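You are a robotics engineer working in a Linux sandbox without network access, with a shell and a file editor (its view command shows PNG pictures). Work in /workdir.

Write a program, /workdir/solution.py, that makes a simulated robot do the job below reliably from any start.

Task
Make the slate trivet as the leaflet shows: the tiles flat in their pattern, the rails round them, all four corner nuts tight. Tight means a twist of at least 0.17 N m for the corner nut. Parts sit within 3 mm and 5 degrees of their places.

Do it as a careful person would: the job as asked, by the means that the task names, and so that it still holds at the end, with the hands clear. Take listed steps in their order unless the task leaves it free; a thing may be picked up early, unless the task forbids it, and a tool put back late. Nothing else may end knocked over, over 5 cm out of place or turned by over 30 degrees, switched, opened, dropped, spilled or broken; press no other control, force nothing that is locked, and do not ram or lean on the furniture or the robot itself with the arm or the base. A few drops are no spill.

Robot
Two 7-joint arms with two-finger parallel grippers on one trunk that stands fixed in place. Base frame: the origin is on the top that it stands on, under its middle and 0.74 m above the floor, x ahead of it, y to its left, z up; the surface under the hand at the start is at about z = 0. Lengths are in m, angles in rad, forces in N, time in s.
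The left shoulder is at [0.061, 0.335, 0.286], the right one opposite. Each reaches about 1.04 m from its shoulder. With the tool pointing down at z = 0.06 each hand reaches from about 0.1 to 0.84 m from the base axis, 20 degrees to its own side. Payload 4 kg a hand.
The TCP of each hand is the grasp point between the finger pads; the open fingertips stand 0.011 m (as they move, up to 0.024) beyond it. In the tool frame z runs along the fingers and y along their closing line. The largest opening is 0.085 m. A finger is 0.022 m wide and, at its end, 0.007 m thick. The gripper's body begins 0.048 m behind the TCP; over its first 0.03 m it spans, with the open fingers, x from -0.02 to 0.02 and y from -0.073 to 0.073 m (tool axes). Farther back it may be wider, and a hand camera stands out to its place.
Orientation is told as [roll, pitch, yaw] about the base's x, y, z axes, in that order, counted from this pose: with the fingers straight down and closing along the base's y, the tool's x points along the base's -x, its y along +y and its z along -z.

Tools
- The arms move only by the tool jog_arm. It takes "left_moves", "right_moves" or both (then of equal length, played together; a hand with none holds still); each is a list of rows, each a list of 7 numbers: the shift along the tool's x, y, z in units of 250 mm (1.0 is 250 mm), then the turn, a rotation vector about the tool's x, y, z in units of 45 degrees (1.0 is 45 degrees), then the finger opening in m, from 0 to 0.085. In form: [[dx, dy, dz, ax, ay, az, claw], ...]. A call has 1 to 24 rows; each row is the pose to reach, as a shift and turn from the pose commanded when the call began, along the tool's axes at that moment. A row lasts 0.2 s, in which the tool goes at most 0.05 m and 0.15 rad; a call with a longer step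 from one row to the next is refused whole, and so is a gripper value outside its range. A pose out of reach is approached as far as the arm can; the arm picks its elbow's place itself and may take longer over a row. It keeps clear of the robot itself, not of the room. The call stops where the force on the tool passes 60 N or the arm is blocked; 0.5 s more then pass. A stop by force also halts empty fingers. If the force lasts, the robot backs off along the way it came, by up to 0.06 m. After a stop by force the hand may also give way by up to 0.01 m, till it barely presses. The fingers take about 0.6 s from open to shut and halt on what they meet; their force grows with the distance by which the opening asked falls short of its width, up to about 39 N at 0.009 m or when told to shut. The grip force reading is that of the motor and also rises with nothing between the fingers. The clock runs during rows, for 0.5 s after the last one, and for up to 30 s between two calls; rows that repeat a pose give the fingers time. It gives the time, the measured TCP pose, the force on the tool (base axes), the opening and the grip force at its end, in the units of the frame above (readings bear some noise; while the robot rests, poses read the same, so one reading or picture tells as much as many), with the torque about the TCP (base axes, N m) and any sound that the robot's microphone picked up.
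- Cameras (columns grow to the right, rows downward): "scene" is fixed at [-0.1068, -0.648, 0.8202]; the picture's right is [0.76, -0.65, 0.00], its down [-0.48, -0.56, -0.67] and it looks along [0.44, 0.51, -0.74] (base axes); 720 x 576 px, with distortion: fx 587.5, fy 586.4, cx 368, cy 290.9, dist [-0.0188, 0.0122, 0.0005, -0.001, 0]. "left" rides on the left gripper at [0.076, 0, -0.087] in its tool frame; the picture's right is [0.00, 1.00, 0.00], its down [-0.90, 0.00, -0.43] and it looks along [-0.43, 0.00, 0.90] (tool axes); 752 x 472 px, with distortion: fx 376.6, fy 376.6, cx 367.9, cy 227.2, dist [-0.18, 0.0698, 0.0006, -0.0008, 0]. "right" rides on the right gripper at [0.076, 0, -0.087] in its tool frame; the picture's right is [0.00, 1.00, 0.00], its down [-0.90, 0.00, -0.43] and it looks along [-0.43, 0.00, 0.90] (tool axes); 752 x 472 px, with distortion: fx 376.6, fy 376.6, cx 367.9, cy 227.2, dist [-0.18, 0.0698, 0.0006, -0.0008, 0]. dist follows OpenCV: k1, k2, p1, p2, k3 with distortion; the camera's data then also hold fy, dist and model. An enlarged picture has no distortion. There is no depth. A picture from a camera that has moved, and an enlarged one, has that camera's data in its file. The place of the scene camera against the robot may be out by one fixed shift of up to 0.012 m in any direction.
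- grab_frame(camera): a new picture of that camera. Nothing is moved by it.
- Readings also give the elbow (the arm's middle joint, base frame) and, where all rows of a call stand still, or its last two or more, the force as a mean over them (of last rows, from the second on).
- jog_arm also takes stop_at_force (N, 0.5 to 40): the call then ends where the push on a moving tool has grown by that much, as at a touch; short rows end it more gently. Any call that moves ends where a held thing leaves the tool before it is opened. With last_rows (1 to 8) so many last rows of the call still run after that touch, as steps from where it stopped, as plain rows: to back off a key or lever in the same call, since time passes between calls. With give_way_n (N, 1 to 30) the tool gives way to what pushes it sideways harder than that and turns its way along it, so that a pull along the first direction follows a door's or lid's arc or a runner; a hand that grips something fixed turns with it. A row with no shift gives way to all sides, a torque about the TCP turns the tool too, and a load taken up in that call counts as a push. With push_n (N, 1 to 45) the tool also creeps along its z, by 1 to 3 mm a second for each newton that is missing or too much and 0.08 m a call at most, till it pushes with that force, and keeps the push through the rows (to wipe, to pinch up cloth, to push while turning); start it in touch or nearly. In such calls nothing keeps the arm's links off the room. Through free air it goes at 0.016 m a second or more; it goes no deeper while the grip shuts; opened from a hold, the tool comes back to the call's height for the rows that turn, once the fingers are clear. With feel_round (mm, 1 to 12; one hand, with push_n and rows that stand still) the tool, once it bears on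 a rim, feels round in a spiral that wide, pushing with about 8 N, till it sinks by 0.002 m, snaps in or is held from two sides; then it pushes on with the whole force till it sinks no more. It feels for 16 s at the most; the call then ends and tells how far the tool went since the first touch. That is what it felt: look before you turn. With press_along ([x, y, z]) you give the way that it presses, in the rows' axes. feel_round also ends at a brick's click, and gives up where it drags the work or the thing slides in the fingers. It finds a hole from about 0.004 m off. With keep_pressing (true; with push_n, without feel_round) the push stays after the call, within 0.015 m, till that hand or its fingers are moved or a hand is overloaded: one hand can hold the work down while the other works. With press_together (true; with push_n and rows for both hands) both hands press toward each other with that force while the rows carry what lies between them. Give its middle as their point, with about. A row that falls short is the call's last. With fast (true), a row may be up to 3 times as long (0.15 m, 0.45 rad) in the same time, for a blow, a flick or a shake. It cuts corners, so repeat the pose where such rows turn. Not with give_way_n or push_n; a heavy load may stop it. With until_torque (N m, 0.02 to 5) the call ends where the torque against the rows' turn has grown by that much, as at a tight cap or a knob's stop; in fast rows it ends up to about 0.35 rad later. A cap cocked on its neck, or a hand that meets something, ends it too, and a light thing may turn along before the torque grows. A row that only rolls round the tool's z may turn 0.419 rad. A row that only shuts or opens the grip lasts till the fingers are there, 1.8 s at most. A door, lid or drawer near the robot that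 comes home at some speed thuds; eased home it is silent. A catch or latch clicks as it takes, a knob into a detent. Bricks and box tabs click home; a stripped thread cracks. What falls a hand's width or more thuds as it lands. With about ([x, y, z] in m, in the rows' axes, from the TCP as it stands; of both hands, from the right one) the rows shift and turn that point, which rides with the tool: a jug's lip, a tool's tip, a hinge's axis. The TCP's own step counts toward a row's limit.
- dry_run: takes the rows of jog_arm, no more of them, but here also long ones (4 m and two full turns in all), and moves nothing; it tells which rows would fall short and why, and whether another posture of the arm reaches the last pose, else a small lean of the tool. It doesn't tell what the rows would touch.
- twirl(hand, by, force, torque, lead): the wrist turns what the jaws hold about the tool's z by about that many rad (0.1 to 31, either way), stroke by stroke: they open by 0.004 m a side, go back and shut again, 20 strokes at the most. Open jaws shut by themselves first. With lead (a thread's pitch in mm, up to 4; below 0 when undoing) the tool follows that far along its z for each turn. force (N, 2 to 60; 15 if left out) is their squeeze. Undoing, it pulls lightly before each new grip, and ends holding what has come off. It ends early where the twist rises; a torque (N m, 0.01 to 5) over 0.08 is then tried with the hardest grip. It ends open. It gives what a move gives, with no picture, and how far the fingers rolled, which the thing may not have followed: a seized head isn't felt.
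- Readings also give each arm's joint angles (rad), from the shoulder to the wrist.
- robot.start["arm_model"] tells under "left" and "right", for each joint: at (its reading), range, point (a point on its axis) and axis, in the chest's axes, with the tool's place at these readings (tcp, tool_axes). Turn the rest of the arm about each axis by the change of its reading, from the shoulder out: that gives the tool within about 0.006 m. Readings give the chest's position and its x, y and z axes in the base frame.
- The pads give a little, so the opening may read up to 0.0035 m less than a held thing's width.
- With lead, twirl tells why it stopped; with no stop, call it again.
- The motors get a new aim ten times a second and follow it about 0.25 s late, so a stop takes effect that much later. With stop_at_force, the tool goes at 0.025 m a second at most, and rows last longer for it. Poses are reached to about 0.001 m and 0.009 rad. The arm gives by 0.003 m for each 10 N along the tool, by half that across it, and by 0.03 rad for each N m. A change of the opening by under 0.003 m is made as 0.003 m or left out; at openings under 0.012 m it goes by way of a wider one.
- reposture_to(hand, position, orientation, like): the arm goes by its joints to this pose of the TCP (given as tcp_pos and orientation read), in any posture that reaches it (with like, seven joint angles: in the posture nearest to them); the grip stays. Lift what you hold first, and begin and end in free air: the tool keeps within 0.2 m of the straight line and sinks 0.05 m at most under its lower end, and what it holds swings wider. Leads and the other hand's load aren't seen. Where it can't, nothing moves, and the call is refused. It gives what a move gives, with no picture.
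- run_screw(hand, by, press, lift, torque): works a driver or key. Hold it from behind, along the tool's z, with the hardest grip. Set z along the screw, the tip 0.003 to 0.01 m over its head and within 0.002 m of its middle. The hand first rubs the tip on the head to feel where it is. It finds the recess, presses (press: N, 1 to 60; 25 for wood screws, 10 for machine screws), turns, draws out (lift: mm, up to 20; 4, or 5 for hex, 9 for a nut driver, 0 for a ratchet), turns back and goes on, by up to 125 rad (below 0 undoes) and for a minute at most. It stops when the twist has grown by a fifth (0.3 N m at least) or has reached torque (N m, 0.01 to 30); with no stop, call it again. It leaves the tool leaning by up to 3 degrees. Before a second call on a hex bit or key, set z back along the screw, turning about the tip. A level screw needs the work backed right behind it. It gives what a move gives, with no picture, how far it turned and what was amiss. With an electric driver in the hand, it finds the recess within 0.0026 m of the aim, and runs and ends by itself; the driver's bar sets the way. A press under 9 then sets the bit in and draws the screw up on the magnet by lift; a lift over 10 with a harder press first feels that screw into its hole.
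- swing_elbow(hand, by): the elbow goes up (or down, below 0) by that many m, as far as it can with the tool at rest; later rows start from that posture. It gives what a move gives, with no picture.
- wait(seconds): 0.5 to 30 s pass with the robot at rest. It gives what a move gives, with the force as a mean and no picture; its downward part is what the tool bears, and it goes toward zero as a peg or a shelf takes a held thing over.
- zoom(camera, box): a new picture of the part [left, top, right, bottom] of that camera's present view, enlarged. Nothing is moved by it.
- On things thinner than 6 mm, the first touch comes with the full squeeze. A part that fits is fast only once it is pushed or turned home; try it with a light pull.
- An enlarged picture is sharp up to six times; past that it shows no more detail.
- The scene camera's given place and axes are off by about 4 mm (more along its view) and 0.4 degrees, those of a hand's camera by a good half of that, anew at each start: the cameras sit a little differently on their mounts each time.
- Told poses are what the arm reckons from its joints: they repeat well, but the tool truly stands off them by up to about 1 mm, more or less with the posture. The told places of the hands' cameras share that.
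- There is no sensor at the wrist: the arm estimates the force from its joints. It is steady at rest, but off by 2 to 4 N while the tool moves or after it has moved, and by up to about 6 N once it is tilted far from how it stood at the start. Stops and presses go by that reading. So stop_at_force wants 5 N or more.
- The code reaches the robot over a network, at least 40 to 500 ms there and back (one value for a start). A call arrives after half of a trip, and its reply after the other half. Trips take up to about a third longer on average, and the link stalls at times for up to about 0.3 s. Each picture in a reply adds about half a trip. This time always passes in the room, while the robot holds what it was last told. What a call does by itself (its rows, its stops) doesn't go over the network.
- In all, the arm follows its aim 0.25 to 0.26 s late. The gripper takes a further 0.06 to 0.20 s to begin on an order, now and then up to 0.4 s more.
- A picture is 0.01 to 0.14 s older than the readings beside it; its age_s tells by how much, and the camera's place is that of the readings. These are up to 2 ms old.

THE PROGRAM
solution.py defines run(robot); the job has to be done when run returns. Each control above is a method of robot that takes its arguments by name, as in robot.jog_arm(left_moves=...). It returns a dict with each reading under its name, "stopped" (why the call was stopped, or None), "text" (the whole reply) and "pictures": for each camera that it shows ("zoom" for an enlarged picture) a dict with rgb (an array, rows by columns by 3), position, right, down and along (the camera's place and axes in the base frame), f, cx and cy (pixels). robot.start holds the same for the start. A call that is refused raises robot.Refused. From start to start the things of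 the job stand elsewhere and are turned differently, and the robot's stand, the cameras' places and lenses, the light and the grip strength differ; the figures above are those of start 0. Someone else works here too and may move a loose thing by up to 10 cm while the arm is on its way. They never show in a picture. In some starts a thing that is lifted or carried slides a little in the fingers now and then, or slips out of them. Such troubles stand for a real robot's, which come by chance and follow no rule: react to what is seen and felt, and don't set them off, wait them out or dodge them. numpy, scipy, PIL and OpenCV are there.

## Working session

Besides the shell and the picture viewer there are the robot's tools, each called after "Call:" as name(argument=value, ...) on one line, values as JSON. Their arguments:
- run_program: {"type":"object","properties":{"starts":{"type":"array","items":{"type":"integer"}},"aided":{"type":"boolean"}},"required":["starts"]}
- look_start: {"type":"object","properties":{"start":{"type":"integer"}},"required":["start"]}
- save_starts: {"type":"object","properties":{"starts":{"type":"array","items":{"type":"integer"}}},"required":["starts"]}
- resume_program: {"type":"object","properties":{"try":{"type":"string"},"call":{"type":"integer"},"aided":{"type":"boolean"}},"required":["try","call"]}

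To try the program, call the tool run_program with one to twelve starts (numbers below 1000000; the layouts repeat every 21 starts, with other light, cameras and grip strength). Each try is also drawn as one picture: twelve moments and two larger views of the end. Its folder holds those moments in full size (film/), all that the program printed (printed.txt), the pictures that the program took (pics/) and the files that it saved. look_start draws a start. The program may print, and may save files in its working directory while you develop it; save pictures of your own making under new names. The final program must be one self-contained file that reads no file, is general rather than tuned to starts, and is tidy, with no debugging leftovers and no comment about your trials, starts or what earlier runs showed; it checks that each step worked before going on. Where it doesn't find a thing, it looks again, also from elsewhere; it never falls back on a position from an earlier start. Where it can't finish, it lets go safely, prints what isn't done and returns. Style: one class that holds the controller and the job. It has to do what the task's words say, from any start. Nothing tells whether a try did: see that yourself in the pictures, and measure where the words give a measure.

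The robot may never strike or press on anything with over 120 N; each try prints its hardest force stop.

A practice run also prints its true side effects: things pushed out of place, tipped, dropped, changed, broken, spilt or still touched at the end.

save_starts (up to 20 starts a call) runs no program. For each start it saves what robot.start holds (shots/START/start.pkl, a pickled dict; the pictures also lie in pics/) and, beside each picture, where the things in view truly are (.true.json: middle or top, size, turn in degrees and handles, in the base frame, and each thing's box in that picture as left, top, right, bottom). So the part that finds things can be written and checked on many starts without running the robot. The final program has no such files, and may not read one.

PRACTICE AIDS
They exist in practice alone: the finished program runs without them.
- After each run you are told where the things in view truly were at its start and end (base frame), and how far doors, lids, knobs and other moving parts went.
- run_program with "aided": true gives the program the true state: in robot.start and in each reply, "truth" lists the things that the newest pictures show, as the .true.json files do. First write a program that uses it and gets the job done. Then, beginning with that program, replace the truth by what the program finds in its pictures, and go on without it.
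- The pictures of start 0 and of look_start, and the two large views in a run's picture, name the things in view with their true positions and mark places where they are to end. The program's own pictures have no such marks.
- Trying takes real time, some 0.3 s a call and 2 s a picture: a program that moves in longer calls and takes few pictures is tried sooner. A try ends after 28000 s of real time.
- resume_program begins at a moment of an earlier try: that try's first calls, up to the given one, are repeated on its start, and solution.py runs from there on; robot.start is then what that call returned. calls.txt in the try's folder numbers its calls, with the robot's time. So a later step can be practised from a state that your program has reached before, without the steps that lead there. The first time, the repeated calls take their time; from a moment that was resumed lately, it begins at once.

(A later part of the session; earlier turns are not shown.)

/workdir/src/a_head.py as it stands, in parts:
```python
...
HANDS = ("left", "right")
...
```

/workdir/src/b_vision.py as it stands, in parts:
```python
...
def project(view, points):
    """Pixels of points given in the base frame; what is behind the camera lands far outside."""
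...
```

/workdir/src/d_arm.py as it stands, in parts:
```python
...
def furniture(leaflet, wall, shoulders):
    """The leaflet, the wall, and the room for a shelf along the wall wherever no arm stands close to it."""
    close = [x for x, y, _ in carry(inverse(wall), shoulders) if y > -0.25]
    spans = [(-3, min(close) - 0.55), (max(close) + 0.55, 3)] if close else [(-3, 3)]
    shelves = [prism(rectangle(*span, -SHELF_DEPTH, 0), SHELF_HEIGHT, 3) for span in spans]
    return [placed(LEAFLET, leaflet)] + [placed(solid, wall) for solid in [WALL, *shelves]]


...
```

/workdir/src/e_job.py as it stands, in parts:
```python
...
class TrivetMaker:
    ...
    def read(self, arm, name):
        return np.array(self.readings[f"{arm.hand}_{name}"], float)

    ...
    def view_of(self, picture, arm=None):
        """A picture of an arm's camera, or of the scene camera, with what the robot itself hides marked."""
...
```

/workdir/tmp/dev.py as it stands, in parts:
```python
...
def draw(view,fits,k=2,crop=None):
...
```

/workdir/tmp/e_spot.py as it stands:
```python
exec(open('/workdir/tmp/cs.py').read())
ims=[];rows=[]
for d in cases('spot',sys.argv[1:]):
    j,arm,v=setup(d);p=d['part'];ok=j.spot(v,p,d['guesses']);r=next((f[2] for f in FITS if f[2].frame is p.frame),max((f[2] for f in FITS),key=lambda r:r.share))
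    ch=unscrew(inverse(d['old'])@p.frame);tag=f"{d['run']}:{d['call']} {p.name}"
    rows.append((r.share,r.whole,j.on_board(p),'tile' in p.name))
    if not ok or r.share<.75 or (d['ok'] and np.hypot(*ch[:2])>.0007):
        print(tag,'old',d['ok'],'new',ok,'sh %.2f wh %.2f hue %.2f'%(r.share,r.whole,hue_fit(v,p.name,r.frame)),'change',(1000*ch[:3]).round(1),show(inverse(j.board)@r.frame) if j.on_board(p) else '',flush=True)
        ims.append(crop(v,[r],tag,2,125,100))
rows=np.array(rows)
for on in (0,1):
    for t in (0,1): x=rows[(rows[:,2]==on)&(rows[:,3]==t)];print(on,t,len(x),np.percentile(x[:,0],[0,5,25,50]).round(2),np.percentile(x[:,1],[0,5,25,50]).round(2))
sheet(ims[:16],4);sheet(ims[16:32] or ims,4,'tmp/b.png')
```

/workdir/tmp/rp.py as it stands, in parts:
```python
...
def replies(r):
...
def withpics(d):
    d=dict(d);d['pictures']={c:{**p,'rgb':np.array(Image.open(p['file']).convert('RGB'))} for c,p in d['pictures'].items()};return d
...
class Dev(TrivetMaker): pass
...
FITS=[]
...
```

```bash
cd /workdir && sed -n 400,760p src/e_job.py
```

```text
    def odds_round(self, frame, spread):
        """How likely a part is in each cell of the table, if it lies about this far from a place."""
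        odds = np.exp(-(np.linalg.norm(CELLS[:, :2] - frame[:2, 3], axis=1) / spread) ** 4) + 0.003
        return odds * (outside(placed(WALL, self.wall), CELLS) > 0.01)

    def survey(self, names, odds, most_views, height=SURVEY_HEIGHT):
        """Look over the table till all parts of these kinds are known; the odds go down where it has been searched."""
        lookouts = self.lookouts(height)
        for _ in range(min(most_views, len(lookouts))):
            if all(len(self.known(name)) >= self.wanted(name) for name in names):
                return
            gains = [odds @ out.seen / (10 + out.cost + self.approach_cost(out.arm, out.tool)) for out in lookouts]
            best = lookouts.pop(int(np.argmax(gains * self.dice.uniform(0.9, 1, len(gains)))))
            odds[best.seen] *= 0.6
            self.travel(best.arm, best.tool, WIDE_OPEN)
            view = self.look(best.arm)
            middle = view.frame[:2, 3] + 0.12 * view.frame[:2, 2]
            self.notice(view, middle, 1.7 * height)
            block_balls(view, self.stand)
            if len(names) == 1 and len(self.known(names[0])) < self.wanted(names[0]):
                self.find_stray(view, names[0], middle, height)
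            odds[self.shows(view)] *= 0.4

    # ------------------------------------------------------------ getting to know the place

    def find_room(self):
        """Find the board, the leaflet and the wall."""
        pictures = self.robot.start["pictures"]
        views = [self.view_of(pictures[arm.hand], arm) for arm in self.arms] + [self.view_of(pictures["scene"])]
        for attempt in range(4):
            for view in views:
                block_balls(view, self.stand)
            self.board = find_board(views)
            self.leaflet = None if self.board is None else find_leaflet(views, self.board)
            if self.leaflet is not None:
                break
            if attempt == 3:
                raise RuntimeError("the board and its leaflet can't be found")
            for arm in self.arms:
                self.move(arm, raised(self.tool(arm), 0.02) @ pose(yaw=0.7 * np.sign(self.station(arm)[ROLL])))
                views.append(self.look(arm))
        for view in views:
            block_out(view, placed(LEAFLET, self.leaflet).corners, 4)
        self.wall = find_wall(views, self.leaflet)
        if self.wall is None:
            self.wall = self.leaflet @ pose(y=STAND_DEPTH)
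        self.furniture = furniture(self.leaflet, self.wall, self.shoulders)
        self.table_points += list(carry(self.board, BOARD.body.corners)[:, :2])

    def calibrate(self, arm):
        """Find how a hand's camera truly sits, from the lines on the board seen from several sides."""
        tools = np.array([[pose(*self.board[:2, 3], z, yaw) @ pose(x=0.15 * z) @ TOOL_DOWN for z in (0.1, 0.17)]
                          for yaw in np.arange(0, TURN, TURN / 24)])
        costs, rolls = self.effort(arm, tools, WIDE_OPEN).max(1), stations_of(arm, tools[:, 0])[:, ROLL]
        order = [k for k in np.argsort(-rolls * np.sign(self.station(arm)[ROLL])) if costs[k] < costs.min() + 3]
        if not order:
            raise RuntimeError(f"the {arm.hand} hand can't get over the board")
        seen = []
        for count, k in enumerate(np.linspace(0, len(order) - 1, 4).round().astype(int)):
            self.travel(arm, tools[order[k], 1 - count % 2], WIDE_OPEN)
            view = self.look(arm)
            result = fit(view, BOARD, levelled(self.board, BOARD_HEIGHT), (0.005, 0.005, 0.003, 0.01, 0.01, 0.02))
            self.board_in_doubt = result.share < 0.5
            if self.board_in_doubt:
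                raise RuntimeError("the board isn't where it was")
            result.good &= result.edges[:, 13] == LINE
            seen.append((view, result))
        spread, start = np.r_[np.repeat([0.003, 0.004], 3), 0.01, 0.01, 0.05], levelled(self.board, BOARD_HEIGHT)

        def misfit(change):
            for view, _ in seen:
                view.frame = camera_and_tool(arm, view.told)[0] @ screw(change[:6])
            board = start @ pose(change[6], change[7], 0, change[8])
            return np.concatenate([misses(view, result, board) for view, result in seen] + [change / spread])

        solution = least_squares(misfit, np.zeros(9), x_scale=spread, loss="soft_l1")
        if np.percentile(np.abs(misfit(solution.x)), 90) > 1.0:
            raise RuntimeError(f"the views of the {arm.hand} camera disagree")
        arm.mount, self.board = screw(solution.x[:6]), start @ pose(*solution.x[6:8], 0, solution.x[8])
        for view, _ in seen:
            self.notice(view, self.board[:2, 3], 0.3)
        return [view for view, _ in seen]

    def overlook(self, height):
        """Take a hand to where its camera sees all of the board."""
        arm = next((arm for arm in self.arms if arm.load), None)
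        tools = np.array([pose(*self.board[:2, 3], height, heading(self.board) + yaw) @ pose(x=0.02) @ TOOL_DOWN
                          for yaw in np.add.outer((-np.pi / 2, np.pi / 2), np.linspace(-3, 3, 7) * height).ravel()])
        arm, index = self.easiest([arm] if arm else self.arms, tools[None], WIDE_OPEN, 3)
        self.travel(arm, tools[index], None if arm.load else WIDE_OPEN)
        return arm

    def find_board_again(self):
        """Look for the board round where it was, from well above."""
        arm = self.overlook(0.24)
        view = self.look(arm)
        plan = chart(view, BOARD_HEIGHT, self.board[:2, 3], 0.32, 0.004)
        evidence = np.where(plan.seen, 1 - likeness("table", plan.tones), 0.5)
        guesses = [raised(guess, BOARD_HEIGHT) for guess in best_places(plan, evidence, BOARD, np.pi, 0.014, 0.25)[:3]]
        guesses = [nearest_turn("long rail", guess, self.board) for guess in guesses] + [levelled(self.board, BOARD_HEIGHT)]
        self.locate_board(view, self.load_solids(arm), guesses)

    # ------------------------------------------------------------ planning

    def easiest(self, arms, tools, opening, whim=0.0):
        """The arm, and the index along the stack's second axis, for which all tool poses along its first are easiest."""
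        costs = np.array([self.effort(arm, tools, opening).max(0) + self.approach_cost(arm, tools[0]) for arm in arms])
        if not np.isfinite(costs.min()):
            raise RuntimeError("no hand can get there")
        k, index = np.unravel_index((costs + whim * self.dice.random(costs.shape)).argmin(), costs.shape)
        return arms[k], index

    def handling(self, arm, name, frames, ways):
        """The effort of holding a part at each of these poses in each way and turn, and the tool's poses."""
        tools = np.array(frames)[:, None, None] @ ways
        return self.effort(arm, np.stack([tools, raised(tools, LOOK_HEIGHT)]), KINDS[name].width + 0.016).max(0), tools

    def finger_room(self, part, grip):
        """How far each finger can stand off a part on the way down to it; 0 if they don't fit."""
        others, tool, width = self.clutter(part) + [TABLE], part.frame @ grip, KINDS[part.name].width
        return next((room for room in (0.008, 0.005, 0.003) if gaps(
            finger_solids(tool, width + 2 * room) + finger_solids(tool, width), others)[0] > 0.0018), 0)

    def landing(self, seat, grip):
        """Where, in board axes, to set a part down for a seat; None if there is no room.

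        A tile lands where the fingers have room, and from where it can be slid to its seat.
        """
        if not seat.name.endswith("tile"):
            return seat.frame
        others = [placed(solid, inverse(self.board)) for solid in self.clutter()]
        tile = body(seat.name, raised(seat.frame, 0.002))
        solids, best = [tile] + finger_solids(seat.frame @ grip, KINDS[seat.name].width + 0.007), np.zeros(3)
        for reach, step in ((0.052, 0.002), (0.002, 0.0002)):
            shifts = best + level_grid(reach, step)
            shifts = shifts[outside(prism(BOARD.outline, -1, 1), seat.frame[:3, 3] + shifts) < -0.018]
            room = gaps(solids, others, shifts)
            shifts, room = shifts[room > -0.0008], room[room > -0.0008]
            free = free_ways(tile, others, shifts) if len(shifts) else []
            if not np.any(free):
                return None
            choice = np.argmax(np.minimum(room, 0.0025) - 0.015 * np.linalg.norm(shifts, axis=1) - ~free)
            best = shifts[choice]
        return pose(*best) @ seat.frame if room[choice] > 0.0003 else None

    def spots(self, name, seats):
        """Free places on the table, each with the effort of taking a part from there to a seat."""
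        points = self.dice.uniform((0.1, -0.7, 0), (0.8, 0.7, 0), (500, 3))
        points = points[Delaunay(self.table_points).find_simplex(points[:, :2]) >= 0]
        others, frames = self.clutter() + self.furniture[:2], []
        for yaw in self.dice.uniform(0, TURN, 8):
            free = points[gaps([body(name, pose(yaw=yaw))], others, points) > 0.03]
            frames += [pose(*point, yaw) for point in self.dice.permutation(free)[:10]]
        frames = [frame for frame in frames if self.clearance(load_balls(name, inverse(frame))) > 0.03]
        if not frames:
            raise RuntimeError("there is no free place on the table")
        ways, onward = ways_to_hold(name, KINDS[name].tilt), np.inf
        for arm in self.arms:
            taking = self.handling(arm, name, frames, ways)[0].min(2)
            giving = self.handling(arm, name, [self.board @ seat.frame for seat in seats], ways)[0].min((0, 2))
            onward = np.minimum(onward, (taking + giving).min(1))
        return frames, onward

    def plan_pick(self, parts, seats, by_way_of_table=False):
        """The arm, part and grip with which a part gets most easily to a seat, or to a free place; None if none does."""
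        name, options = parts[0].name, []
        ways = ways_to_hold(name, 0.8 if by_way_of_table else KINDS[name].tilt)
        ways = raised(ways, 0.003 * any(askew(part.frame) for part in parts))
        targets, onward = self.spots(name, seats) if by_way_of_table else ([self.board @ seat.frame for seat in seats], [0])
        for arm in self.arms:
            taking, starts = self.handling(arm, name, [part.frame for part in parts], ways)
            if np.isfinite(taking).any():
                giving, ends = self.handling(arm, name, targets, ways)
                between = way_length(stations_of(arm, starts)[:, None, :, :, None], stations_of(arm, ends)[:, :, None])
                costs = ((taking + self.approach_cost(arm, starts))[:, None, :, :, None] + between
                         + (giving + np.reshape(onward, (-1, 1, 1)))[:, :, None])
                options += [(costs[index], arm, index) for index in zip(*np.nonzero(np.isfinite(costs)))]
        rooms, landings, plans = {}, {}, []
        for cost, arm, (part, target, way, first, second) in sorted(options, key=lambda option: option[0]):
            if plans and cost > min(plan.cost for plan in plans):
                break
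            if (part, way, first) not in rooms:
                rooms[part, way, first] = self.finger_room(parts[part], ways[way, first])
            if rooms[part, way, first] and (target, way, second) not in landings:
                landings[target, way, second] = by_way_of_table or self.landing(seats[target], ways[way, second]) is not None
            if rooms[part, way, first] and landings[target, way, second]:
                plans.append(Item(cost=cost + 800 * (0.008 - rooms[part, way, first]), arm=arm, part=parts[part],
                                  grip=ways[way, first], relay=by_way_of_table))
        return min(plans, key=lambda plan: plan.cost, default=None)

    def better_place(self, part, seats):
        """The shift that makes a part easier to take: away from what crowds it, and into easy reach."""
        shifts, others, name = level_grid(0.12, 0.008), self.clutter(part) + self.furniture[:2], part.name
        shifts = shifts[free_ways(body(name, raised(part.frame, 0.002)), others, shifts) & (np.abs(shifts).max(1) > 0.01)]
        places = part.frame[:3, 3] + shifts
        if self.on_board(part):
            usable = outside(prism(BOARD.outline, -1, 1), carry(inverse(self.board), places)) < -0.018
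        else:
            usable = Delaunay([*self.table_points, *circle(*part.frame[:2, 3], 0.03, 6)]).find_simplex(places[:, :2]) >= 0
        if not usable.any():
            raise RuntimeError(f"the {name} is hemmed in")
        chosen = self.dice.permutation(np.flatnonzero(usable))[:80]
        shifts, places, ways = shifts[chosen], places[chosen], ways_to_hold(name, 0.5)
        crowding = np.mean([(0.008 - gaps(finger_solids(part.frame @ grip, KINDS[name].width), others, shifts)).clip(0)
                            for grip in ways_to_hold(name, 0).reshape(-1, 4, 4)], 0)
        awkward = np.min([self.handling(arm, name, [pose(*shift) @ part.frame for shift in shifts], ways)[0]
                          for arm in self.arms], (0, 2, 3))
        spots, onward = self.spots(name, seats)
        remote = cdist(places, np.array(spots)[onward <= onward.min() + 5, :3, 3]).min(1)
        cost = 10 * crowding + np.where(awkward < 25, 0.004 * awkward, 0.1 + remote) + 0.1 * np.linalg.norm(shifts, axis=1)
        for shift in shifts[np.argsort(cost)[:20]]:
            with suppress(RuntimeError):
                self.plan_touch(part, shift)
                return shift
        raise RuntimeError(f"the {name} can be neither taken nor slid")

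    def plan_touch(self, part, shift, touches=None):
        """The arm, its pose for dragging a part by the top, and its pose for looking at the part, both in part axes."""
        sort, yaws = KINDS[part.name], heading(self.tool(self.active)) + np.arange(0, TURN, TURN / 24)
        points = np.array([[pose(*carry(part.frame, (x, y, sort.shape.top)), yaw)]
                           for x, y in touches or sort.touches for yaw in yaws])
        for cramped in (False, True):
            tilts = (0, 0.12, -0.12, 0.3, -0.3, 0.5, -0.5, 0.7, -0.7, 0.85, 1.0, 1.15) if cramped else (0, 0.3, -0.4, 0.6)
            tips = np.array([pose(0.006 * np.sign(tilt) * cramped) @ tilted(tilt)
                             @ pose(FINGER_HALF * np.sign(tilt), 0, -tip_length(DRAG_OPENING)) for tilt in tilts])
            tools = (points @ tips).reshape(-1, 4, 4)
            lookouts = tools @ pose(z=-0.07) if cramped else (points @ pose(0.035, 0, 0.04) @ tips).reshape(-1, 4, 4)
            options = np.array([tools, lookouts, pose(*shift / 2) @ tools, pose(*shift) @ tools, pose(*shift) @ lookouts])
            with suppress(RuntimeError):
                arm, index = self.easiest(self.arms, options, DRAG_OPENING)
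                return arm, *(inverse(part.frame) @ options[:2, index])
        raise RuntimeError(f"no hand can touch the {part.name}")

    # ------------------------------------------------------------ handling parts

    def find_near(self, arm, part, guesses=()):
        """Look at a loose part from close by, and at what lies round it; tells whether it is where it was."""
        view, before = self.look(arm), part.frame
        if self.on_board(part):
            self.locate_board(view, [body(part.name, part.frame)])
        else:
            self.notice(view, before[:2, 3], 0.12)
        if not any(part is other for other in self.loose):
            return False
        if not self.spot(view, part, guesses):
            self.forget(part)
            self.lost = part
            raise RuntimeError(f"the {part.name} isn't where it was")
        return np.abs(shortfall(part.frame, before) / np.repeat([0.012, 0.15], 3)).max() < 1

    def pick(self, plan):
        arm, part, width = plan.arm, plan.part, KINDS[plan.part.name].width
        part.reaches += 1
        self.travel(arm, part.frame @ raised(plan.grip, LOOK_HEIGHT), width + 0.03)
        room = self.find_near(arm, part) and self.finger_room(part, plan.grip)
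        if not room:
            return
        goal, arm.claw = part.frame @ plan.grip, min(WIDE_OPEN, width + 2 * room)
        self.settle(arm, part.frame @ raised(plan.grip, 0.022), room / 4, [(0, width / 2, 0), (0, -width / 2, 0)])
        if self.lower(arm, goal[2, 3], line=part.frame[:3, 2]) and self.tool(arm)[2, 3] > goal[2, 3] + 0.003:
            raise RuntimeError(f"the fingers met something on the way down to the {part.name}")
        grip = inverse(part.frame) @ self.tool(arm)
        self.set_claw(arm, 0)
        if not -0.004 < self.read(arm, "opening") - width < 0.0025:
            self.set_claw(arm, width + 2 * room)
            raise RuntimeError(f"the fingers did not close on the {part.name} as they should")
        grip = plan.grip @ pose(*(inverse(plan.grip) @ grip)[:3, 3] * (1, 0, 1))
        arm.load = Item(name=part.name, grip=grip, relay=plan.relay, tries=0)
        self.table_points.append(part.frame[:2, 3])
        self.forget(part)

    def load_solids(self, arm):
        return [body(arm.load.name, self.tool(arm) @ inverse(arm.load.grip))] if arm.load else []

    def check_load(self, arm, view):
        """Measure how a held part sits in the fingers: it may have slid."""
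        load, tool = arm.load, self.tool(arm)
        model, spin = joined([(KINDS[load.name].shape, inverse(load.grip))]), float(KINDS[load.name].period > 0)
        snug = (0.0015, 0.0006, 0.001, 0.002, 0.006, 0.005 * spin)
        best = fit(view, model, tool, snug)
        for reach, slid in [(0.006, 0), (0.012, 0)] + [(0.003, 0.006 * k) for k in range(-4, 5)]:
            # A rail matches along its sides wherever it has slid to.
            if best.share < 0.88 or load.name.endswith("rail"):
                rough = fit(view, model, tool @ pose(x=slid), (reach, 0.0007, 0.7 * reach, 0.004, 15 * reach, 0.01 * spin))
                result = fit(view, model, rough.frame, snug)
                best = result if result.support > 1.02 * best.support and result.whole > 0.5 * best.whole else best
        if best.share < 0.6:
            raise RuntimeError(f"it can't be seen how the {load.name} sits in the fingers")
        load.grip = load.grip @ inverse(best.frame) @ tool

    def release(self, arm, frame, guesses=()):
        """Let go of a part, lift the hand and look where the part has come to lie."""
        part = loose_part(arm.load.name, frame)
        arm.load, self.inspected = None, False
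        self.loose.append(part)
        self.set_claw(arm, self.read(arm, "opening") + 0.007)
        self.lift(arm, LOOK_HEIGHT)
        self.find_near(arm, part, guesses)

    def deliver(self, arm, due):
        """Take a held part to a seat if it is due and that can be done, or else to a free place on the table."""
        load, sort, seats = arm.load, KINDS[arm.load.name], self.free_seats(arm.load.name)
        load.tries += 1
        ways = np.array([[pose(yaw=turn) @ load.grip for turn in np.arange(0, TURN - 0.01, sort.period or TURN / 10)]])
        if due and not load.relay and load.tries <= 4:
            costs, tools = self.handling(arm, load.name, [self.board @ seat.frame for seat in seats], ways)
            costs = (costs + self.approach_cost(arm, tools))[:, 0]
            for index in np.argsort(costs, axis=None)[:np.isfinite(costs).sum()]:
                seat, turn = np.unravel_index(index, costs.shape)
                target = self.landing(seats[seat], ways[0, turn])
                if target is not None:
                    load.grip = ways[0, turn]
                    return self.lay(arm, seats[seat], target)
        frames, onward = self.spots(load.name, seats)
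        costs, tools = self.handling(arm, load.name, frames, ways)
        costs = (costs + self.approach_cost(arm, tools))[:, 0] + np.minimum(onward, 100)[:, None]
        if not np.isfinite(costs.min()):
            raise RuntimeError(f"there is no place to put the {load.name} down")
        spot, turn = np.unravel_index(costs.argmin(), costs.shape)
        load.grip = ways[0, turn]
        return self.put_down(arm, frames[spot])

    def put_down(self, arm, frame):
        goal = frame @ arm.load.grip
        self.travel(arm, raised(goal, LOOK_HEIGHT))
        self.notice(self.look(arm), frame[:2, 3], 0.15)
        if gaps([body(arm.load.name, frame)], self.clutter())[0] < 0.02:
            raise RuntimeError("the place on the table isn't free")
        self.move(arm, raised(goal, 0.03))
        if not self.lower(arm, goal[2, 3] - 0.009, 7):
            raise RuntimeError("the table isn't felt where it should be")
        self.release(arm, frame)

    def lay(self, arm, seat, target):
        """Set a held part down on the board."""
        load, sort, tile = arm.load, KINDS[seat.name], seat.name.endswith("tile")
        if seat.name == "short rail" and seat.failures > 1:
            seat.failures = 0
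            for other in self.laid_at_end(seat, "black tile", "grey tile"):
                self.reopen(other)
            raise RuntimeError("the end tiles may be in the short rail's way")
        self.travel(arm, raised(self.board @ target, TRAVEL_HEIGHT + 0.002 - BOARD_HEIGHT - target[2, 3]) @ load.grip)
        view = self.look(arm)
        self.check_load(arm, view)
        self.locate_board(view, self.load_solids(arm))
        target = self.landing(seat, load.grip)
        if target is None:
            raise RuntimeError(f"there is no room to set the {seat.name} down")
        dither = self.dice.normal(size=3) * (0.0005, 0.0005, 0.003) * (load.tries > 1)
        goal = self.board @ target @ pose(dither[0], dither[1], 0, dither[2]) @ load.grip
        clear = (RAIL_HEIGHT if tile else STUD_HEIGHT) + 0.005 - target[2, 3]
        points = load_balls(seat.name, load.grip)[:, :3]
        self.settle(arm, raised(goal, clear), 0.0005 if sort.period else 0.00035, points if sort.period else [points.mean(0)])
        self.lower(arm, goal[2, 3] + sort.release - 0.002 * (seat.name == "nut"), 8 if sort.period else 6)
        if seat.name == "nut" and 0.003 < self.tool(arm)[2, 3] - goal[2, 3] - sort.release < 0.011:
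            self.jog(arm, [[0, 0, 0, 0, 0, 0, arm.claw]] * 2, push_n=8, feel_round=2)
        short = self.tool(arm)[2, 3] - goal[2, 3] - sort.release
        if short > 0.003:
            self.move(arm, raised(goal, clear))
            seat.failures, self.inspected = seat.failures + 1, False
```

```bash
cd /workdir && sed -n 760,1090p src/e_job.py
```

```text
            seat.failures, self.inspected = seat.failures + 1, False
            raise RuntimeError(f"the {seat.name} stopped {1000 * short:.0f} mm above its place")
        self.release(arm, self.board @ target, [] if tile else [raised(self.board @ target, sort.release)])

    def laid_at_end(self, seat, *names):
        """The laid parts of these kinds at the same end of the board as a seat."""
        return [other for other in self.laid_parts() if other.name in names and other.frame[0, 3] * seat.frame[0, 3] > 0]

    def reopen(self, seat):
        """Count a laid part as loose again."""
        self.loose.append(loose_part(seat.name, self.board @ seat.laid))
        seat.laid, seat.done = None, False
        return self.loose[-1]

    def look_closely(self, part):
        arm, _, lookout = self.plan_touch(part, np.zeros(3))
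        self.travel(arm, part.frame @ lookout, DRAG_OPENING)
        return self.find_near(arm, part)

    def shove(self, arm, path, goal):
        """Go along a level path against a light load, and make up for what the arm yields."""
        self.inspected = False
        self.play(arm, path)
        for _ in range(2):
            missing = shortfall(self.tool(arm), goal)[:2]
            if np.hypot(*missing) > 0.0006:
                self.move(arm, pose(*missing) @ arm.aim)

    def feel_top(self, arm, touch, force):
        """Come down on a part with the fingertips: how much higher its top is than that pose expects."""
        self.travel(arm, raised(touch, 0.01), DRAG_OPENING)
        return self.tool(arm)[2, 3] - touch[2, 3] if self.lower(arm, touch[2, 3] - 0.008 - force / 3000, force) else -np.inf

    def press_home(self, part, seat):
        """Press on the middle of a rail, and feel whether it has gone all the way down its studs."""
        home = self.board @ levelled(inverse(self.board) @ part.frame, seat.frame[2, 3])
        arm, touch, lookout = self.plan_touch(loose_part(part.name, home), np.zeros(3), [(0, 0)])
        height = self.feel_top(arm, home @ touch, 12)
        if height > 0.001:
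            height = self.feel_top(arm, home @ touch, 28)
        part.frame, part.pressed = raised(home, height if height > 0.0015 else 0), True
        seat.failures += height > 0.0015
        self.play(arm, [raised(arm.aim, 0.02)] + self.line(raised(arm.aim, 0.02), part.frame @ lookout))
        self.find_near(arm, part)

    def drag(self, part, shift):
        """Slide a part by pressing the fingertips on its top."""
        arm, touch, lookout = self.plan_touch(part, shift)
        part.slides += 1
        if abs(self.feel_top(arm, part.frame @ touch, 6)) > 0.004:
            self.lift(arm, 0.04)
            self.find_near(arm, part)
            raise RuntimeError(f"the top of the {part.name} isn't felt where it should be")
        start = raised(arm.aim, -PRESS_DEPTH)
        self.shove(arm, [start] + self.line(start, pose(*shift) @ start, 0.008), pose(*shift) @ self.tool(arm))
        before, part.frame = part.frame, pose(*shift) @ part.frame
        above = raised(arm.aim, 0.025)
        self.play(arm, [above] + self.line(above, part.frame @ lookout))
        self.find_near(arm, part, [pose(*share * shift) @ before for share in (0.75, 0.5, 0.25, 0)])

    def push_home(self, part, seat):
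        """Push an end tile in by its outer side, with both fingers, so that it comes to lie square."""
        outward = self.board @ pose(yaw=np.pi * (seat.frame[0, 3] < 0))
        corners = carry(inverse(outward) @ part.frame, END.body.corners)
        x, y = np.abs(seat.frame[0, 3]), seat.frame[1, 3] * np.sign(seat.frame[0, 3])
        first = pose(corners[:, 0].max() + FINGER_HALF + 0.004, corners[:, 1].mean(), 0.004)
        last = pose(x + END_HALF_X + FINGER_HALF - 0.0003 * min(part.slides + 1, 4), y + 0.0007 * (y > 0), 0.004)
        tips = TOOL_DOWN @ pose(z=-tip_length(PUSH_OPENING))
        options = np.array([[outward @ place @ tips for place in (first @ turn, last @ turn, pose(x, y, 0.06) @ turn @ pose(0.035))]
                            for turn in (pose(), pose(yaw=np.pi))]).swapaxes(0, 1)
        arm, index = self.easiest(self.arms, options, PUSH_OPENING)
        start, goal, lookout = options[:, index]
        part.slides += 1
        self.travel(arm, raised(start, RAIL_HEIGHT + 0.002), PUSH_OPENING)
        if self.lower(arm, start[2, 3]) and self.tool(arm)[2, 3] > start[2, 3] + 0.003:
            raise RuntimeError(f"the fingers met something on the way down beside the {part.name}")
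        self.shove(arm, self.line(arm.aim, goal, 0.005), goal)
        before, part.frame = part.frame, nearest_turn(part.name, self.board @ seat.frame, part.frame)
        clear = pose(*0.004 * outward[:2, 0]) @ arm.aim
        self.play(arm, [clear, raised(clear, 0.03)] + self.line(raised(clear, 0.03), lookout))
        self.find_near(arm, part, [before])

    def misplacement(self, part, seat):
        """The shifts and turns, in board axes, that a part lacks to its seat."""
        return shortfall(nearest_turn(part.name, inverse(self.board) @ part.frame, seat.frame), seat.frame)

    def needs_squaring(self, part, seat):
        """Whether an end tile has to be pushed home, which can be done till the short rail is laid."""
        if KINDS[part.name] is not END_KIND or self.laid_at_end(seat, "short rail") or part.slides > 4:
            return False
        jut = np.abs(carry(inverse(self.board) @ part.frame, END.body.corners)[:, 0]).max() - FIELD_X
        return not part.slides or jut > 0.00015 * part.slides - 0.0006 or abs(self.misplacement(part, seat)[5]) > 0.04

    def accept(self, part, seat, within):
        """Count a part as laid if it is this near to its seat; tells whether it is."""
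        missing, local = self.misplacement(part, seat), nearest_turn(part.name, inverse(self.board) @ part.frame, seat.frame)
        if np.hypot(*missing[:2]) > within or abs(missing[5]) > 0.06 or self.needs_squaring(part, seat):
            return False
        seat.laid, seat.done = levelled(local, seat.frame[2, 3]), part.name != "nut"
        self.forget(part)
        return True

    def bring_to_seat(self, part, seat):
        """Count a part as laid, or slide or press it toward its seat; tells whether any of that could be done."""
        missing, tile = self.misplacement(part, seat), part.name.endswith("tile")
        distance, height = np.hypot(*missing[:2]), -missing[2]
        if part.name.endswith("rail") and not part.pressed and distance < 0.004 and height < 0.01:
            self.press_home(part, seat)
            return True
        if (not -0.0015 < height < 0.0015 + THREAD_LENGTH * (part.name == "nut") or askew(part.frame)
                or abs(missing[5]) > (0.1 if KINDS[part.name] is END_KIND else 0.06)):
            return False
        if self.accept(part, seat, min(0.0009 + 0.0003 * part.slides, 0.0019) if tile else 0.0025):
            self.say(f"{part.name} laid, {1000 * distance:.1f} mm and {np.degrees(abs(missing[5])):.1f} degrees off")
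            return True
        shift = (self.board[:3, :3] @ missing[:3]) * (1, 1, 0)
        course = body(part.name, raised(self.board @ seat.frame, 0.002))
        if not tile or part.slides > 7 or distance > 0.07:
            return False
        if distance > 0.004 and not free_ways(course, self.clutter(part), -0.85 * shift[None])[0]:
            return False
        if self.needs_squaring(part, seat) and abs(missing[1]) < 0.002 + 0.3 * abs(missing[0]):
            self.push_home(part, seat)
        else:
            self.drag(part, shift)
        return True

    def inspect(self):
        """Look at the whole assembly from above; tiles that don't seem to be on their seats have to be seen to again."""
        view = self.look(self.overlook(0.14))
        self.locate_board(view)
        for seat in self.laid_parts():
            if seat.name.endswith("tile") and seat.rounds < 3:
                part = self.reopen(seat)
                part.slides = 3
                if not (self.spot(view, part) and self.accept(part, seat, 0.0022)):
                    self.say(f"the {seat.name} needs a closer look")
                    seat.rounds, part.distance = seat.rounds + 1, np.inf
        self.inspected = True

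    def stroke_range(self, seat):
        """The arm, and the rolls between which it can turn a nut without coming near anything."""
        options, middle = [], (self.board @ seat.frame)[:3, 3] + (0, 0, NUT_COLLAR + tip_length(KINDS["nut"].width))
        for arm in self.arms:
            stations = np.tile(stations_of(arm, pose(*middle) @ TOOL_DOWN), (27, 1))
            stations[:, ROLL] = np.linspace(-2.6, 2.6, 27)
            tools = tools_at(arm, stations)
            costs = self.effort(arm, np.stack([tools, raised(tools, 0.04)]), 0.036).max(0)
            for low, high in itertools.combinations(range(27), 2):
                if 4 <= high - low <= 20:
                    cost = costs[low:high + 1].max() + 150 / (high - low) + 5 * (arm is not self.active)
                    options.append((cost, arm, stations[high], 0.2 * (high - low)))
        cost, arm, station, span = min(options, key=lambda option: option[0])
        if not np.isfinite(cost):
            raise RuntimeError("no hand can turn this nut")
        return arm, station, span

    def nut_height(self, arm, seat):
        """Look at a nut on its stud: where the stud is, and how far the nut stands above the rail."""
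        view = self.look(arm)
        self.locate_board(view, [body("nut", raised(self.board @ seat.frame, rise)) for rise in (0, THREAD_LENGTH)])
        results = [fit(view, NUT, raised(self.board @ seat.frame, rise), (0.0003, 0.0003, 0.002, 0, 0, 0)) for rise in (0, 0.003, 0.006)]
        best = max(results, key=lambda result: result.share)
        if best.share < 0.5:
            seat.laid, self.lost = None, Item(name="nut", frame=self.board @ seat.frame)
            raise RuntimeError("the nut isn't on its stud")
        return best.frame[:3, 3], (inverse(self.board @ seat.frame) @ best.frame)[2, 3]

    def stroke(self, arm, start, span):
        """The turns along a stroke from a station, and the balls that the arm then covers: its elbow swings along."""
        turns = np.linspace(0, span, 21)
        path = [tools_at(arm, start) @ pose(yaw=turn) for turn in turns]
        return turns, arm_balls(arm, follow(arm, self.read(arm, "joint angles"), path), self.cover(arm))

    def twirl(self, arm, start, span, torque):
        """Turn a nut by one stroke from a station; tells how far that could go and whether the twist rose to this torque."""
        self.play(arm, tools_at(arm, np.vstack([leg(arm, self.station(arm), start), start])))
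        turns, balls = self.stroke(arm, start, span)
        by = turns[np.logical_and.accumulate(self.clearance(balls, self.balls(self.other(arm))) > -0.004)].max(initial=0)
        if by < 0.6:
            arm.mishaps.append(start)
            raise RuntimeError(f"the {arm.hand} arm has no room to turn the nut")
        stopped = self.call("twirl", hand=arm.hand, by=float(by), torque=torque, force=40, lead=1000 * THREAD_PITCH)["stopped"]
        self.reckon(arm)
        if self.read(arm, "opening") < KINDS["nut"].width:
            raise RuntimeError("the fingers lost the nut")
        return by, "torque asked" in str(stopped)

    def tighten(self, seat):
        """Run a nut down its stud, then tighten it by torque."""
        arm, start, span = self.stroke_range(seat)
        tool = tools_at(arm, start)
        self.travel(arm, raised(tool, 0.04), KINDS["nut"].width + 0.011)
        self.make_way(self.other(arm), self.stroke(arm, start, span)[1].reshape(-1, 4))
        tool[:2, 3] = self.nut_height(arm, seat)[0][:2]
        self.settle(arm, raised(tool, 0.02), 0.0005, [(0, 0, 0.02)])
        if self.lower(arm, tool[2, 3]) and self.tool(arm)[2, 3] > tool[2, 3] + 0.003:
            raise RuntimeError("the fingers met something on the way down to the nut")
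        start, left, felt = stations_of(arm, tool), 1.5 * THREAD_LENGTH / THREAD_PITCH * TURN, False
        while left > 0 and not felt:
            by, snug = self.twirl(arm, start, span, SNUG_TORQUE)
            left -= by
            # A weak grip slips before the firm torque is reached; the snug one then confirms that the nut stands.
            felt = snug and any(self.twirl(arm, start, 0.8, torque)[1] for torque in (FIRM_TORQUE, SNUG_TORQUE))
        self.lift(arm, 0.04)
        height = self.nut_height(arm, seat)[1]
        seat.rounds += 1
        seat.done = (felt or seat.rounds > 1) and height < THREAD_LENGTH / 2
        if not seat.done:
            raise RuntimeError(f"the nut isn't tight yet ({1000 * height:.1f} mm above the rail)")
        self.say("nut tight" if felt else "nut as tight as the hardest grip gets it")

    # ------------------------------------------------------------ the job

    def advance(self):
        """Do the next thing that the leaflet asks for."""
        seats = next(filter(None, ([seat for seat in step if not seat.done] for step in self.steps)), [])
        name = seats[0].name if seats else None
        if self.board_in_doubt:
            return self.find_board_again()
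        for arm in self.arms:
            if arm.load:
                return self.deliver(arm, arm.load.name == name)
        if self.lost:
            lost, self.lost = self.lost, None
            return self.survey([lost.name], self.odds_round(lost.frame, 0.15), 4, 0.2)
        for seat in seats:
            if seat.laid is not None:
                return self.tighten(seat)
        parts = list(filter(self.on_board, self.known(name)))
        if (name in ("short rail", None) or any(seat.failures > 1 for seat in seats)) and not parts and not self.inspected:
            return self.inspect()
        for part in parts:
            if part.distance == np.inf:
                return self.look_closely(part)
        for part, seat in sorted(itertools.product(parts, seats), key=lambda pair: np.hypot(*self.misplacement(*pair)[:2])):
            if self.bring_to_seat(part, seat):
                return None
        if not self.known(name):
            self.odds **= 0.7
            self.survey([name], self.odds, 10)
            if not self.known(name):
                raise RuntimeError(f"no {name} can be found")
        parts = parts or self.known(name)
        plan = self.plan_pick(parts, seats) or self.plan_pick(parts, seats, True)
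        if plan and plan.part.reaches < 4 and plan.cost < 45 + 10 * plan.part.slides:
            return self.pick(plan)
        part = plan.part if plan else parts[self.dice.integers(len(parts))]
        part.reaches = 0
        return self.look_closely(part) and self.drag(part, self.better_place(part, seats))

    def progress(self):
        """How many parts are done, and one more once all of them have been inspected."""
        done = [seat.done for seat in self.seats]
        return sum(done) + (all(done) and self.inspected)

    def take_stock(self):
        """After a mishap: lift the hands clear, and open those that hold nothing."""
        self.call("wait", seconds=0.5)
        for arm in self.arms:
            if not arm.load and self.read(arm, "grip_force") > 5:
                self.set_claw(arm, self.read(arm, "opening") + 0.008)
            rise = TRAVEL_HEIGHT - lowest(self.balls(arm))
            if rise > 0.005:
                self.lift(arm, rise)
            self.straighten(arm, 0.55 if arm.load else 0.35)

    def persist(self, action, finished=lambda: True, most_mishaps=12):
        """Repeat an action till it has got somewhere, taking stock after each mishap."""
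        mishaps, shaken = 0, False
        for _ in range(60):
            try:
                if shaken:
                    shaken = False
                    self.take_stock()
                action()
                if finished():
                    return
            except (RuntimeError, self.robot.Refused) as mishap:
                self.say(mishap)
                mishaps, shaken = mishaps + 1, True
                if mishaps > most_mishaps:
                    break
        raise RuntimeError("too much has gone wrong with this step")

    def prepare(self):
        """Calibrate the cameras, make sure of the leaflet's place and find the parts."""
        views = {}

        def next_camera():
            if self.board_in_doubt:
                self.find_board_again()
            arm = next(arm for arm in self.arms if arm.hand not in views)
            views[arm.hand] = self.calibrate(arm)

        self.persist(next_camera, lambda: len(views) == len(self.arms))
        leaflet, support = fit_together(sum(views.values(), []), PAGE, self.leaflet, (0.005, 0.002, 0.004, 0.008, 0.02, 0.01),
                                        PAGE_MOUNTING)
        self.leaflet = leaflet if support > 40 else self.leaflet
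        self.furniture = furniture(self.leaflet, self.wall, self.shoulders)
        self.odds = self.odds_round(self.board, 0.55)
        self.persist(lambda: self.survey(list(KINDS), self.odds, 8))

    def finish(self):
        """Leave the hands empty and clear of the work."""
        self.take_stock()
        for arm in self.arms:
            if arm.load:
                self.deliver(arm, False)
            if lowest(self.balls(arm)) < 0.12:
                self.lift(arm, 0.07)

    def work(self):
        try:
            self.find_room()
            self.prepare()
            while (reached := self.progress()) <= len(self.seats):
                self.persist(self.advance, lambda: self.progress() > reached)
        except (RuntimeError, self.robot.Refused) as reason:
            self.say(f"giving up: {reason}")
        try:
            self.finish()
        except (RuntimeError, self.robot.Refused) as reason:
            self.say(f"the hands could not be cleared: {reason}")
        undone = [seat.name for seat in self.seats if not seat.done]
        self.say(f"not done: {', '.join(undone)}" if undone else "the trivet is finished")


def run(robot):
    TrivetMaker(robot).work()
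```

```bash
cd /workdir && cat tmp/devrun.py; cat tmp/rp.py; cat tmp/collect.py; cat tmp/dev.py; ls tmp tmp/cases; df -h . | tail -1
```

```text
import pickle, os, json, time, traceback


class Dev(TrivetMaker):
    count = 0
    log = None

    def call(self, control, **arguments):
        self.count += 1
        reply = super().call(control, **arguments)
        slim = {k: v for k, v in reply.items() if k != "pictures"}
        slim["pictures"] = {c: {k: v for k, v in p.items() if k != "rgb"} for c, p in reply.get("pictures", {}).items()}
        with open("replies.pkl", "ab") as f:
            pickle.dump((self.count, control, arguments, slim), f)
        return reply

    def say(self, text):
        super().say(f"[{self.count}] {text}")

    def checkpoint(self):
        state = {k: v for k, v in vars(self).items() if k != "robot"}
        state["readings"] = {k: v for k, v in self.readings.items() if k not in ("pictures", "truth")}
        os.makedirs("state", exist_ok=True)
        pickle.dump(state, open(f"state/{self.count}.pkl", "wb"))

    def advance(self):
        self.checkpoint()
        return super().advance()


def run(robot):
    if "arm_model" in robot.start and robot.start["clock"] < 0.01:
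        return Dev(robot).work()
    job = Dev.__new__(Dev)
    vars(job).update(pickle.load(open(open("/workdir/tmp/resume.txt").read().strip(), "rb")))
    job.robot = robot
    job.readings.update(robot.start)
    job.find_room = job.prepare = lambda: None
    job.work()
exec(open('/workdir/tmp/dev.py').read())
exec(compile(open(SRC+'/e_job.py').read(),'e_job.py','exec'))
def rundir(r): return glob.glob(f'/workdir/runs/{int(r):03d}_*' if str(r).isdigit() else '/workdir/runs/%03d_start%s'%(int(r.split('_')[0]),r.split('_')[1]))[0]
def replies(r):
    out={};last={};f=open(rundir(r)+'/replies.pkl','rb')
    while True:
        try: c,k,a,d=pickle.load(f);last={**last,**d};out[c]=(k,a,last)
        except EOFError: break
    pics=[p for p in sorted(glob.glob(rundir(r)+'/pics/*.png'),key=lambda p:int(os.path.basename(p).split('_')[0])) if not os.path.basename(p).startswith('000')]
    grabs=[(c,cam) for c in out for cam in out[c][2]['pictures']]
    for (c,cam),p in zip(grabs[::-1],pics[::-1]): out[c][2]['pictures'][cam]['file']=p
    return out
def withpics(d):
    d=dict(d);d['pictures']={c:{**p,'rgb':np.array(Image.open(p['file']).convert('RGB'))} for c,p in d['pictures'].items()};return d
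def listing(R,a,b):
    for c in range(a,b+1):
        if c not in R: continue
        k,arg,d=R[c];h=arg.get('hand') or arg.get('camera') or ('left' if 'left_moves' in arg else 'right');h=h if h in HANDS else 'left'
        rows=arg.get(h+'_moves',[]);o={x:y for x,y in arg.items() if 'moves' not in x and x not in('hand','camera','like','position','orientation')}
        print(c,'%.1f'%d['clock'],k[:4],h[0],len(rows),o or '',show(tool_of(d,h)@TOOL_DOWN),'op %.4f gf %.0f'%(d[h+'_opening'],d[h+'_grip_force']),'F',np.round(d[h+'_ft_force'],1),'Tz %.2f'%d[h+'_torque'][2],d['stopped'] or '',[os.path.basename(p.get('file','')) for p in d['pictures'].values()] or '')
class Dev(TrivetMaker): pass
import __main__
__main__.Dev=Dev
class Replay:
    class Refused(Exception): pass
    class Diverged(BaseException): pass
    def __init__(s,R,count,strict=True): s.R=R;s.count=count;s.strict=strict
    def __getattr__(s,k):
        def f(**a):
            s.count+=1
            if s.count not in s.R or s.R[s.count][0]!=k: raise s.Diverged(s.count)
            return withpics(s.R[s.count][2])
        return f
def state(r,c,cls=None):
    cs=sorted(int(os.path.basename(p)[:-4]) for p in glob.glob(rundir(r)+'/state/*.pkl'));c=max(x for x in cs if x<=c)
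    j=(cls or Dev).__new__(cls or Dev);vars(j).update(pickle.load(open(rundir(r)+f'/state/{c}.pkl','rb')));return j
def replay(r,c,R=None,cls=None):
    j=state(r,c,cls);j.robot=Replay(R or replies(r),j.count);return j
def step(j):
    try: j.advance()
    except RuntimeError as e: print('mishap',e)
    except Replay.Diverged as e: print('diverged at',e)
FITS=[]
_fit=fit
def fit(view,model,frame,slack,blockers=()):
    r=_fit(view,model,frame,slack,blockers);FITS.append((view,model,r,frame));return r
if __name__=='__main__' and len(sys.argv)==4 and sys.argv[0].endswith('rp.py'): listing(replies(sys.argv[1]),int(sys.argv[2]),int(sys.argv[3]))
# collect.py SRC RUN... : replays runs with the code they ran with and stores the inputs of spot / check_load / inspect fits
import sys,os
src=sys.argv[1]
os.environ['SRC']=src
exec(open('/workdir/tmp/rp.py').read().split('if __name__')[0])
import copy
class Col(Dev):
    def survey(s,*a,**k): pass
    def say(s,t): pass
    def look(s,arm):
        v=super().look(arm);v.call=s.robot.count;v.hand=arm.hand;return v
    def keep(s,kind,view,**k):
        st={x:y for x,y in vars(s).items() if x not in('robot','readings')};st['readings']={x:y for x,y in s.readings.items() if x!='pictures'}
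        OUT.append(pickle.dumps(dict(kind=kind,run=RUN,call=view.call,hand=view.hand,state=st,**k)))
    def spot(s,view,part,guesses=()):
        s.keep('spot',view,part=part,guesses=list(guesses));r=super().spot(view,part,guesses);d=pickle.loads(OUT[-1]);d.update(ok=r,old=part.frame);OUT[-1]=pickle.dumps(d);return r
    def check_load(s,arm,view):
        s.keep('load',view);super().check_load(arm,view);d=pickle.loads(OUT[-1]);d.update(old=arm.load.grip);OUT[-1]=pickle.dumps(d)
    def locate_board(s,view,blockers=(),guesses=None):
        super().locate_board(view,blockers,guesses)
        if sys._getframe(1).f_code.co_name=='inspect': s.keep('inspect',view)
for RUN in sys.argv[2:]:
    OUT=[];R=replies(RUN)
    for c in sorted(int(os.path.basename(p)[:-4]) for p in glob.glob(rundir(RUN)+'/state/*.pkl')):
        j=replay(RUN,c,R,Col);FITS.clear()
        for a in j.arms: a.blank=Item(**{**vars(a.blank),'blocked':None})
        if not j.known(next((s.name for s in j.seats if not s.done),None)) and not any(a.load for a in j.arms) and all(s.laid is None for s in j.seats if not s.done) and not all(s.done for s in j.seats): continue
        try: j.advance()
        except (RuntimeError,Replay.Diverged): pass
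    os.makedirs('/workdir/tmp/cases',exist_ok=True);pickle.dump(OUT,open(f'/workdir/tmp/cases/{RUN}.pkl','wb'));print(RUN,len(OUT),flush=True)
import sys,pickle,json,time,glob,os
from PIL import Image
SRC=os.environ.get('SRC','/workdir/src')
for f in sorted(glob.glob(SRC+'/[a-d]_*.py')): exec(compile(open(f).read(),f,'exec'))
np.set_printoptions(precision=4,suppress=True,linewidth=200)
_mv=make_view
def make_view(p):
    v=_mv(p);v.rgb=np.asarray(p['rgb'],np.float32);return v
def ld(run,n): return pickle.load(open(f'/workdir/runs/{run}/{n}.pkl','rb'))
def tool_of(d,h):
    T=np.eye(4);T[:3,:3]=Rotation.from_euler('xyz',d[h+'_orientation']).as_matrix();T=T@TOOL_DOWN;T[:3,3]=d[h+'_tcp_pos'];return T
MOUNT0=np.eye(4);MOUNT0[:3,:3]=Rotation.from_matrix(np.array([[0,1,0],[-.9026,0,-.4305],[-.4305,0,.9026]]).T).as_matrix();MOUNT0[:3,3]=[.076,0,-.087]
def hview(p,mount=MOUNT0,h=None):
    h=h or p.get('hand','left');T=tool_of(p['state'],h);v=make_view(p,T@mount);block_fingers(v,T,p['state'][h+'_opening']);v.tool=T;return v
def draw(view,fits,k=2,crop=None):
    im=view.rgb.copy();im[view.blocked>0]=im[view.blocked>0]*.7+[0,0,70]
    im=cv2.resize(im.clip(0,255).astype(np.uint8),None,fx=k,fy=k,interpolation=cv2.INTER_CUBIC)
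    for r in fits:
        if not hasattr(r,'edges'): continue
        for e,g,o in zip(r.edges,r.good,r.outline):
            a,b=(project(view,carry(r.frame,[e[:3]-e[3:6]*e[6]*.6,e[:3]+e[3:6]*e[6]*.6]))+.5)*k-.5
            cv2.line(im,tuple((a*16).round().astype(int)),tuple((b*16).round().astype(int)),((0,255,0) if o else (0,200,255)) if g else (255,0,0),1,cv2.LINE_AA,4)
    if crop is not None: im=im[crop[1]*k:crop[3]*k,crop[0]*k:crop[2]*k]
    return im
def sheet(ims,cols,name='/workdir/tmp/a.png'):
    H=max(i.shape[0] for i in ims);W=max(i.shape[1] for i in ims)
    ims=[np.pad(i,((0,H-i.shape[0]),(0,W-i.shape[1]),(0,0))) for i in ims]
    while len(ims)%cols: ims.append(ims[0]*0)
    Image.fromarray(np.vstack([np.hstack(ims[i:i+cols]) for i in range(0,len(ims),cols)])).save(name)
def show(T): 
    s=unscrew(T);return '[%.1f %.1f %.1f | %.2f %.2f %.2f]'%(*(s[:3]*1000),*np.degrees(Rotation.from_matrix(T[:3,:3]).as_euler('xyz')))
def tpose(t):
    T=pose(*t['centre'][:2],t['foot_top_z'][0],np.radians(t['yaw']))
    if 'board' in t['name']: return raised(T,BOARD_HEIGHT)
    if 'beige' in t['name']: c=CORNER_MIDDLE-(CORNER_LEG-CORNER_CLIP)/2;return T@pose(c,c)
    return T
def tkind(t):
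    w=t['name'].split();return t['name'] if 'rail' in t['name'] else 'nut' if 'nut' in w else w[0]+' '+w[-1]
def start(s): return pickle.load(open(f'/workdir/shots/{s}/start.pkl','rb'))
def truth(s):
    out={}
    for c in ('scene','left','right'):
        j=json.load(open(f'/workdir/shots/{s}/pics/000_{c}.true.json'));j=j if isinstance(j,list) else j['things']
        for t in j: out[(t['name'],*t['centre'])]=t
    return list(out.values())
tmp:
a.png
an1.py
an2.py
an3.py
b.png
ba.py
bl.py
c.png
c0.txt
cases
col.py
col2.py
collect.py
cs.py
dev.py
devrun.py
dr.py
e_spot.py
ed.py
exp_q.py
f1.py
f2.py
f3.py
f4.py
f5.py
fm.py
g1.py
geo.py
hue.py
i1.py
i2.py
i3.py
i4.py
ins.py
k1.py
k2.py
k3.py
lay.png
lay.py
leaf.pkl
leaf.py
leaf2.py
m0.txt
m1.txt
mast.py
mm.sh
mock.log
mock.py
mos.py
mount.py
mount1.pkl
mv.py
mv2.py
mv3.py
mv4.py
mv5.py
mv6.py
mv7.py
mv8.py
nh.py
nt.py
nt2.py
obs.pkl
ov.py
p1.py
p2.py
p3.py
p4.py
probe_sol.py
probe_up.py
room.pkl
rp.py
sheet.py
sheet0.png
sheet1.png
src_020
src_021
src_old
src_pre
st.py
t1.py
t2.py
t3.py
th.py
tw.py
v1.py
v2.py
vw.py
why.py
why2.py
why3.py

tmp/cases:
21_0.pkl
21_11.pkl
21_13.pkl
21_15.pkl
21_18.pkl
21_2.pkl
21_20.pkl
21_4.pkl
21_5.pkl
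21_7.pkl
21_8.pkl
21_9.pkl
/dev/vda        252G  3.9G   78G   5% /
```

```bash
cd /workdir && cat > tmp/cs.py <<'E'
# helpers for stored cases
exec(open('/workdir/tmp/rp.py').read().split("if __name__")[0])
RS={}
def cases(kind,runs=None):
    for f in sorted(glob.glob('/workdir/tmp/cases/*.pkl')):
        if runs and os.path.basename(f)[:-4] not in runs: continue
        for b in pickle.load(open(f,'rb')):
            d=pickle.loads(b)
            if d['kind']==kind: yield d
def upgrade(j,extra=()):
    for a in j.arms:
        if not hasattr(a,'offsets'):
            a.offsets=np.zeros((6,2));a.camera=Item(frame=np.eye(4));a.pairs=[]
    if not hasattr(j,'furniture'): j.furniture=furniture(j.leaflet,j.wall,j.shoulders)
    for s in j.seats: vars(s).setdefault('failures',0)
    for p in [*j.loose,*extra]: vars(p).setdefault('pressed',False)
    return j
def setup(d):
    if d['run'] not in RS: RS.clear();RS[d['run']]=replies(d['run'])
    j=Dev.__new__(Dev);vars(j).update(d['state']);arm=j.arms[HANDS.index(d['hand'])]
    upgrade(j,[d['part']] if 'part' in d else [])
    r=withpics(RS[d['run']][d['call']][2]);FITS.clear()
    return j,arm,j.view_of(r['pictures'][d['hand']],arm)
def crop(v,res,text,k=2,w=190,h=140):
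    p=project(v,res[0].frame[:3,3]).astype(int);keep=v.rgb;v.rgb=255*(v.rgb/255)**.6
    x0,y0=np.clip(p[0]-w,0,752-2*w),np.clip(p[1]-h,0,472-2*h)
    im=np.ascontiguousarray(draw(v,res,k,(x0,y0,x0+2*w,y0+2*h)));v.rgb=keep;cv2.putText(im,text,(4,20),0,.6,(255,255,0),2);return im
E
grep -n "mount" tmp/src_021/e_job.py tmp/src_021/d_arm.py | head; time python tmp/e_spot.py
```

```text
tmp/src_021/e_job.py:241:            view.frame = view.told @ arm.mount
tmp/src_021/e_job.py:428:        arm.mount, self.board = screw(solution.x[:6]), start @ pose(*solution.x[6:8], 0, solution.x[8])
tmp/src_021/d_arm.py:18:                mount=np.eye(4), tint=None)Traceback (most recent call last):
  File "/workdir/tmp/e_spot.py", line 4, in <module>
    j,arm,v=setup(d);p=d['part'];ok=j.spot(v,p,d['guesses']);r=next((f[2] for f in FITS if f[2].frame is p.frame),max((f[2] for f in FITS),key=lambda r:r.share))
            ~~~~~^^^
  File "<string>", line 21, in setup
  File "<string>", line 14, in upgrade
AttributeError: 'Dev' object has no attribute 'shoulders'

real	0m0.639s
user	0m0.626s
sys	0m0.070s
```

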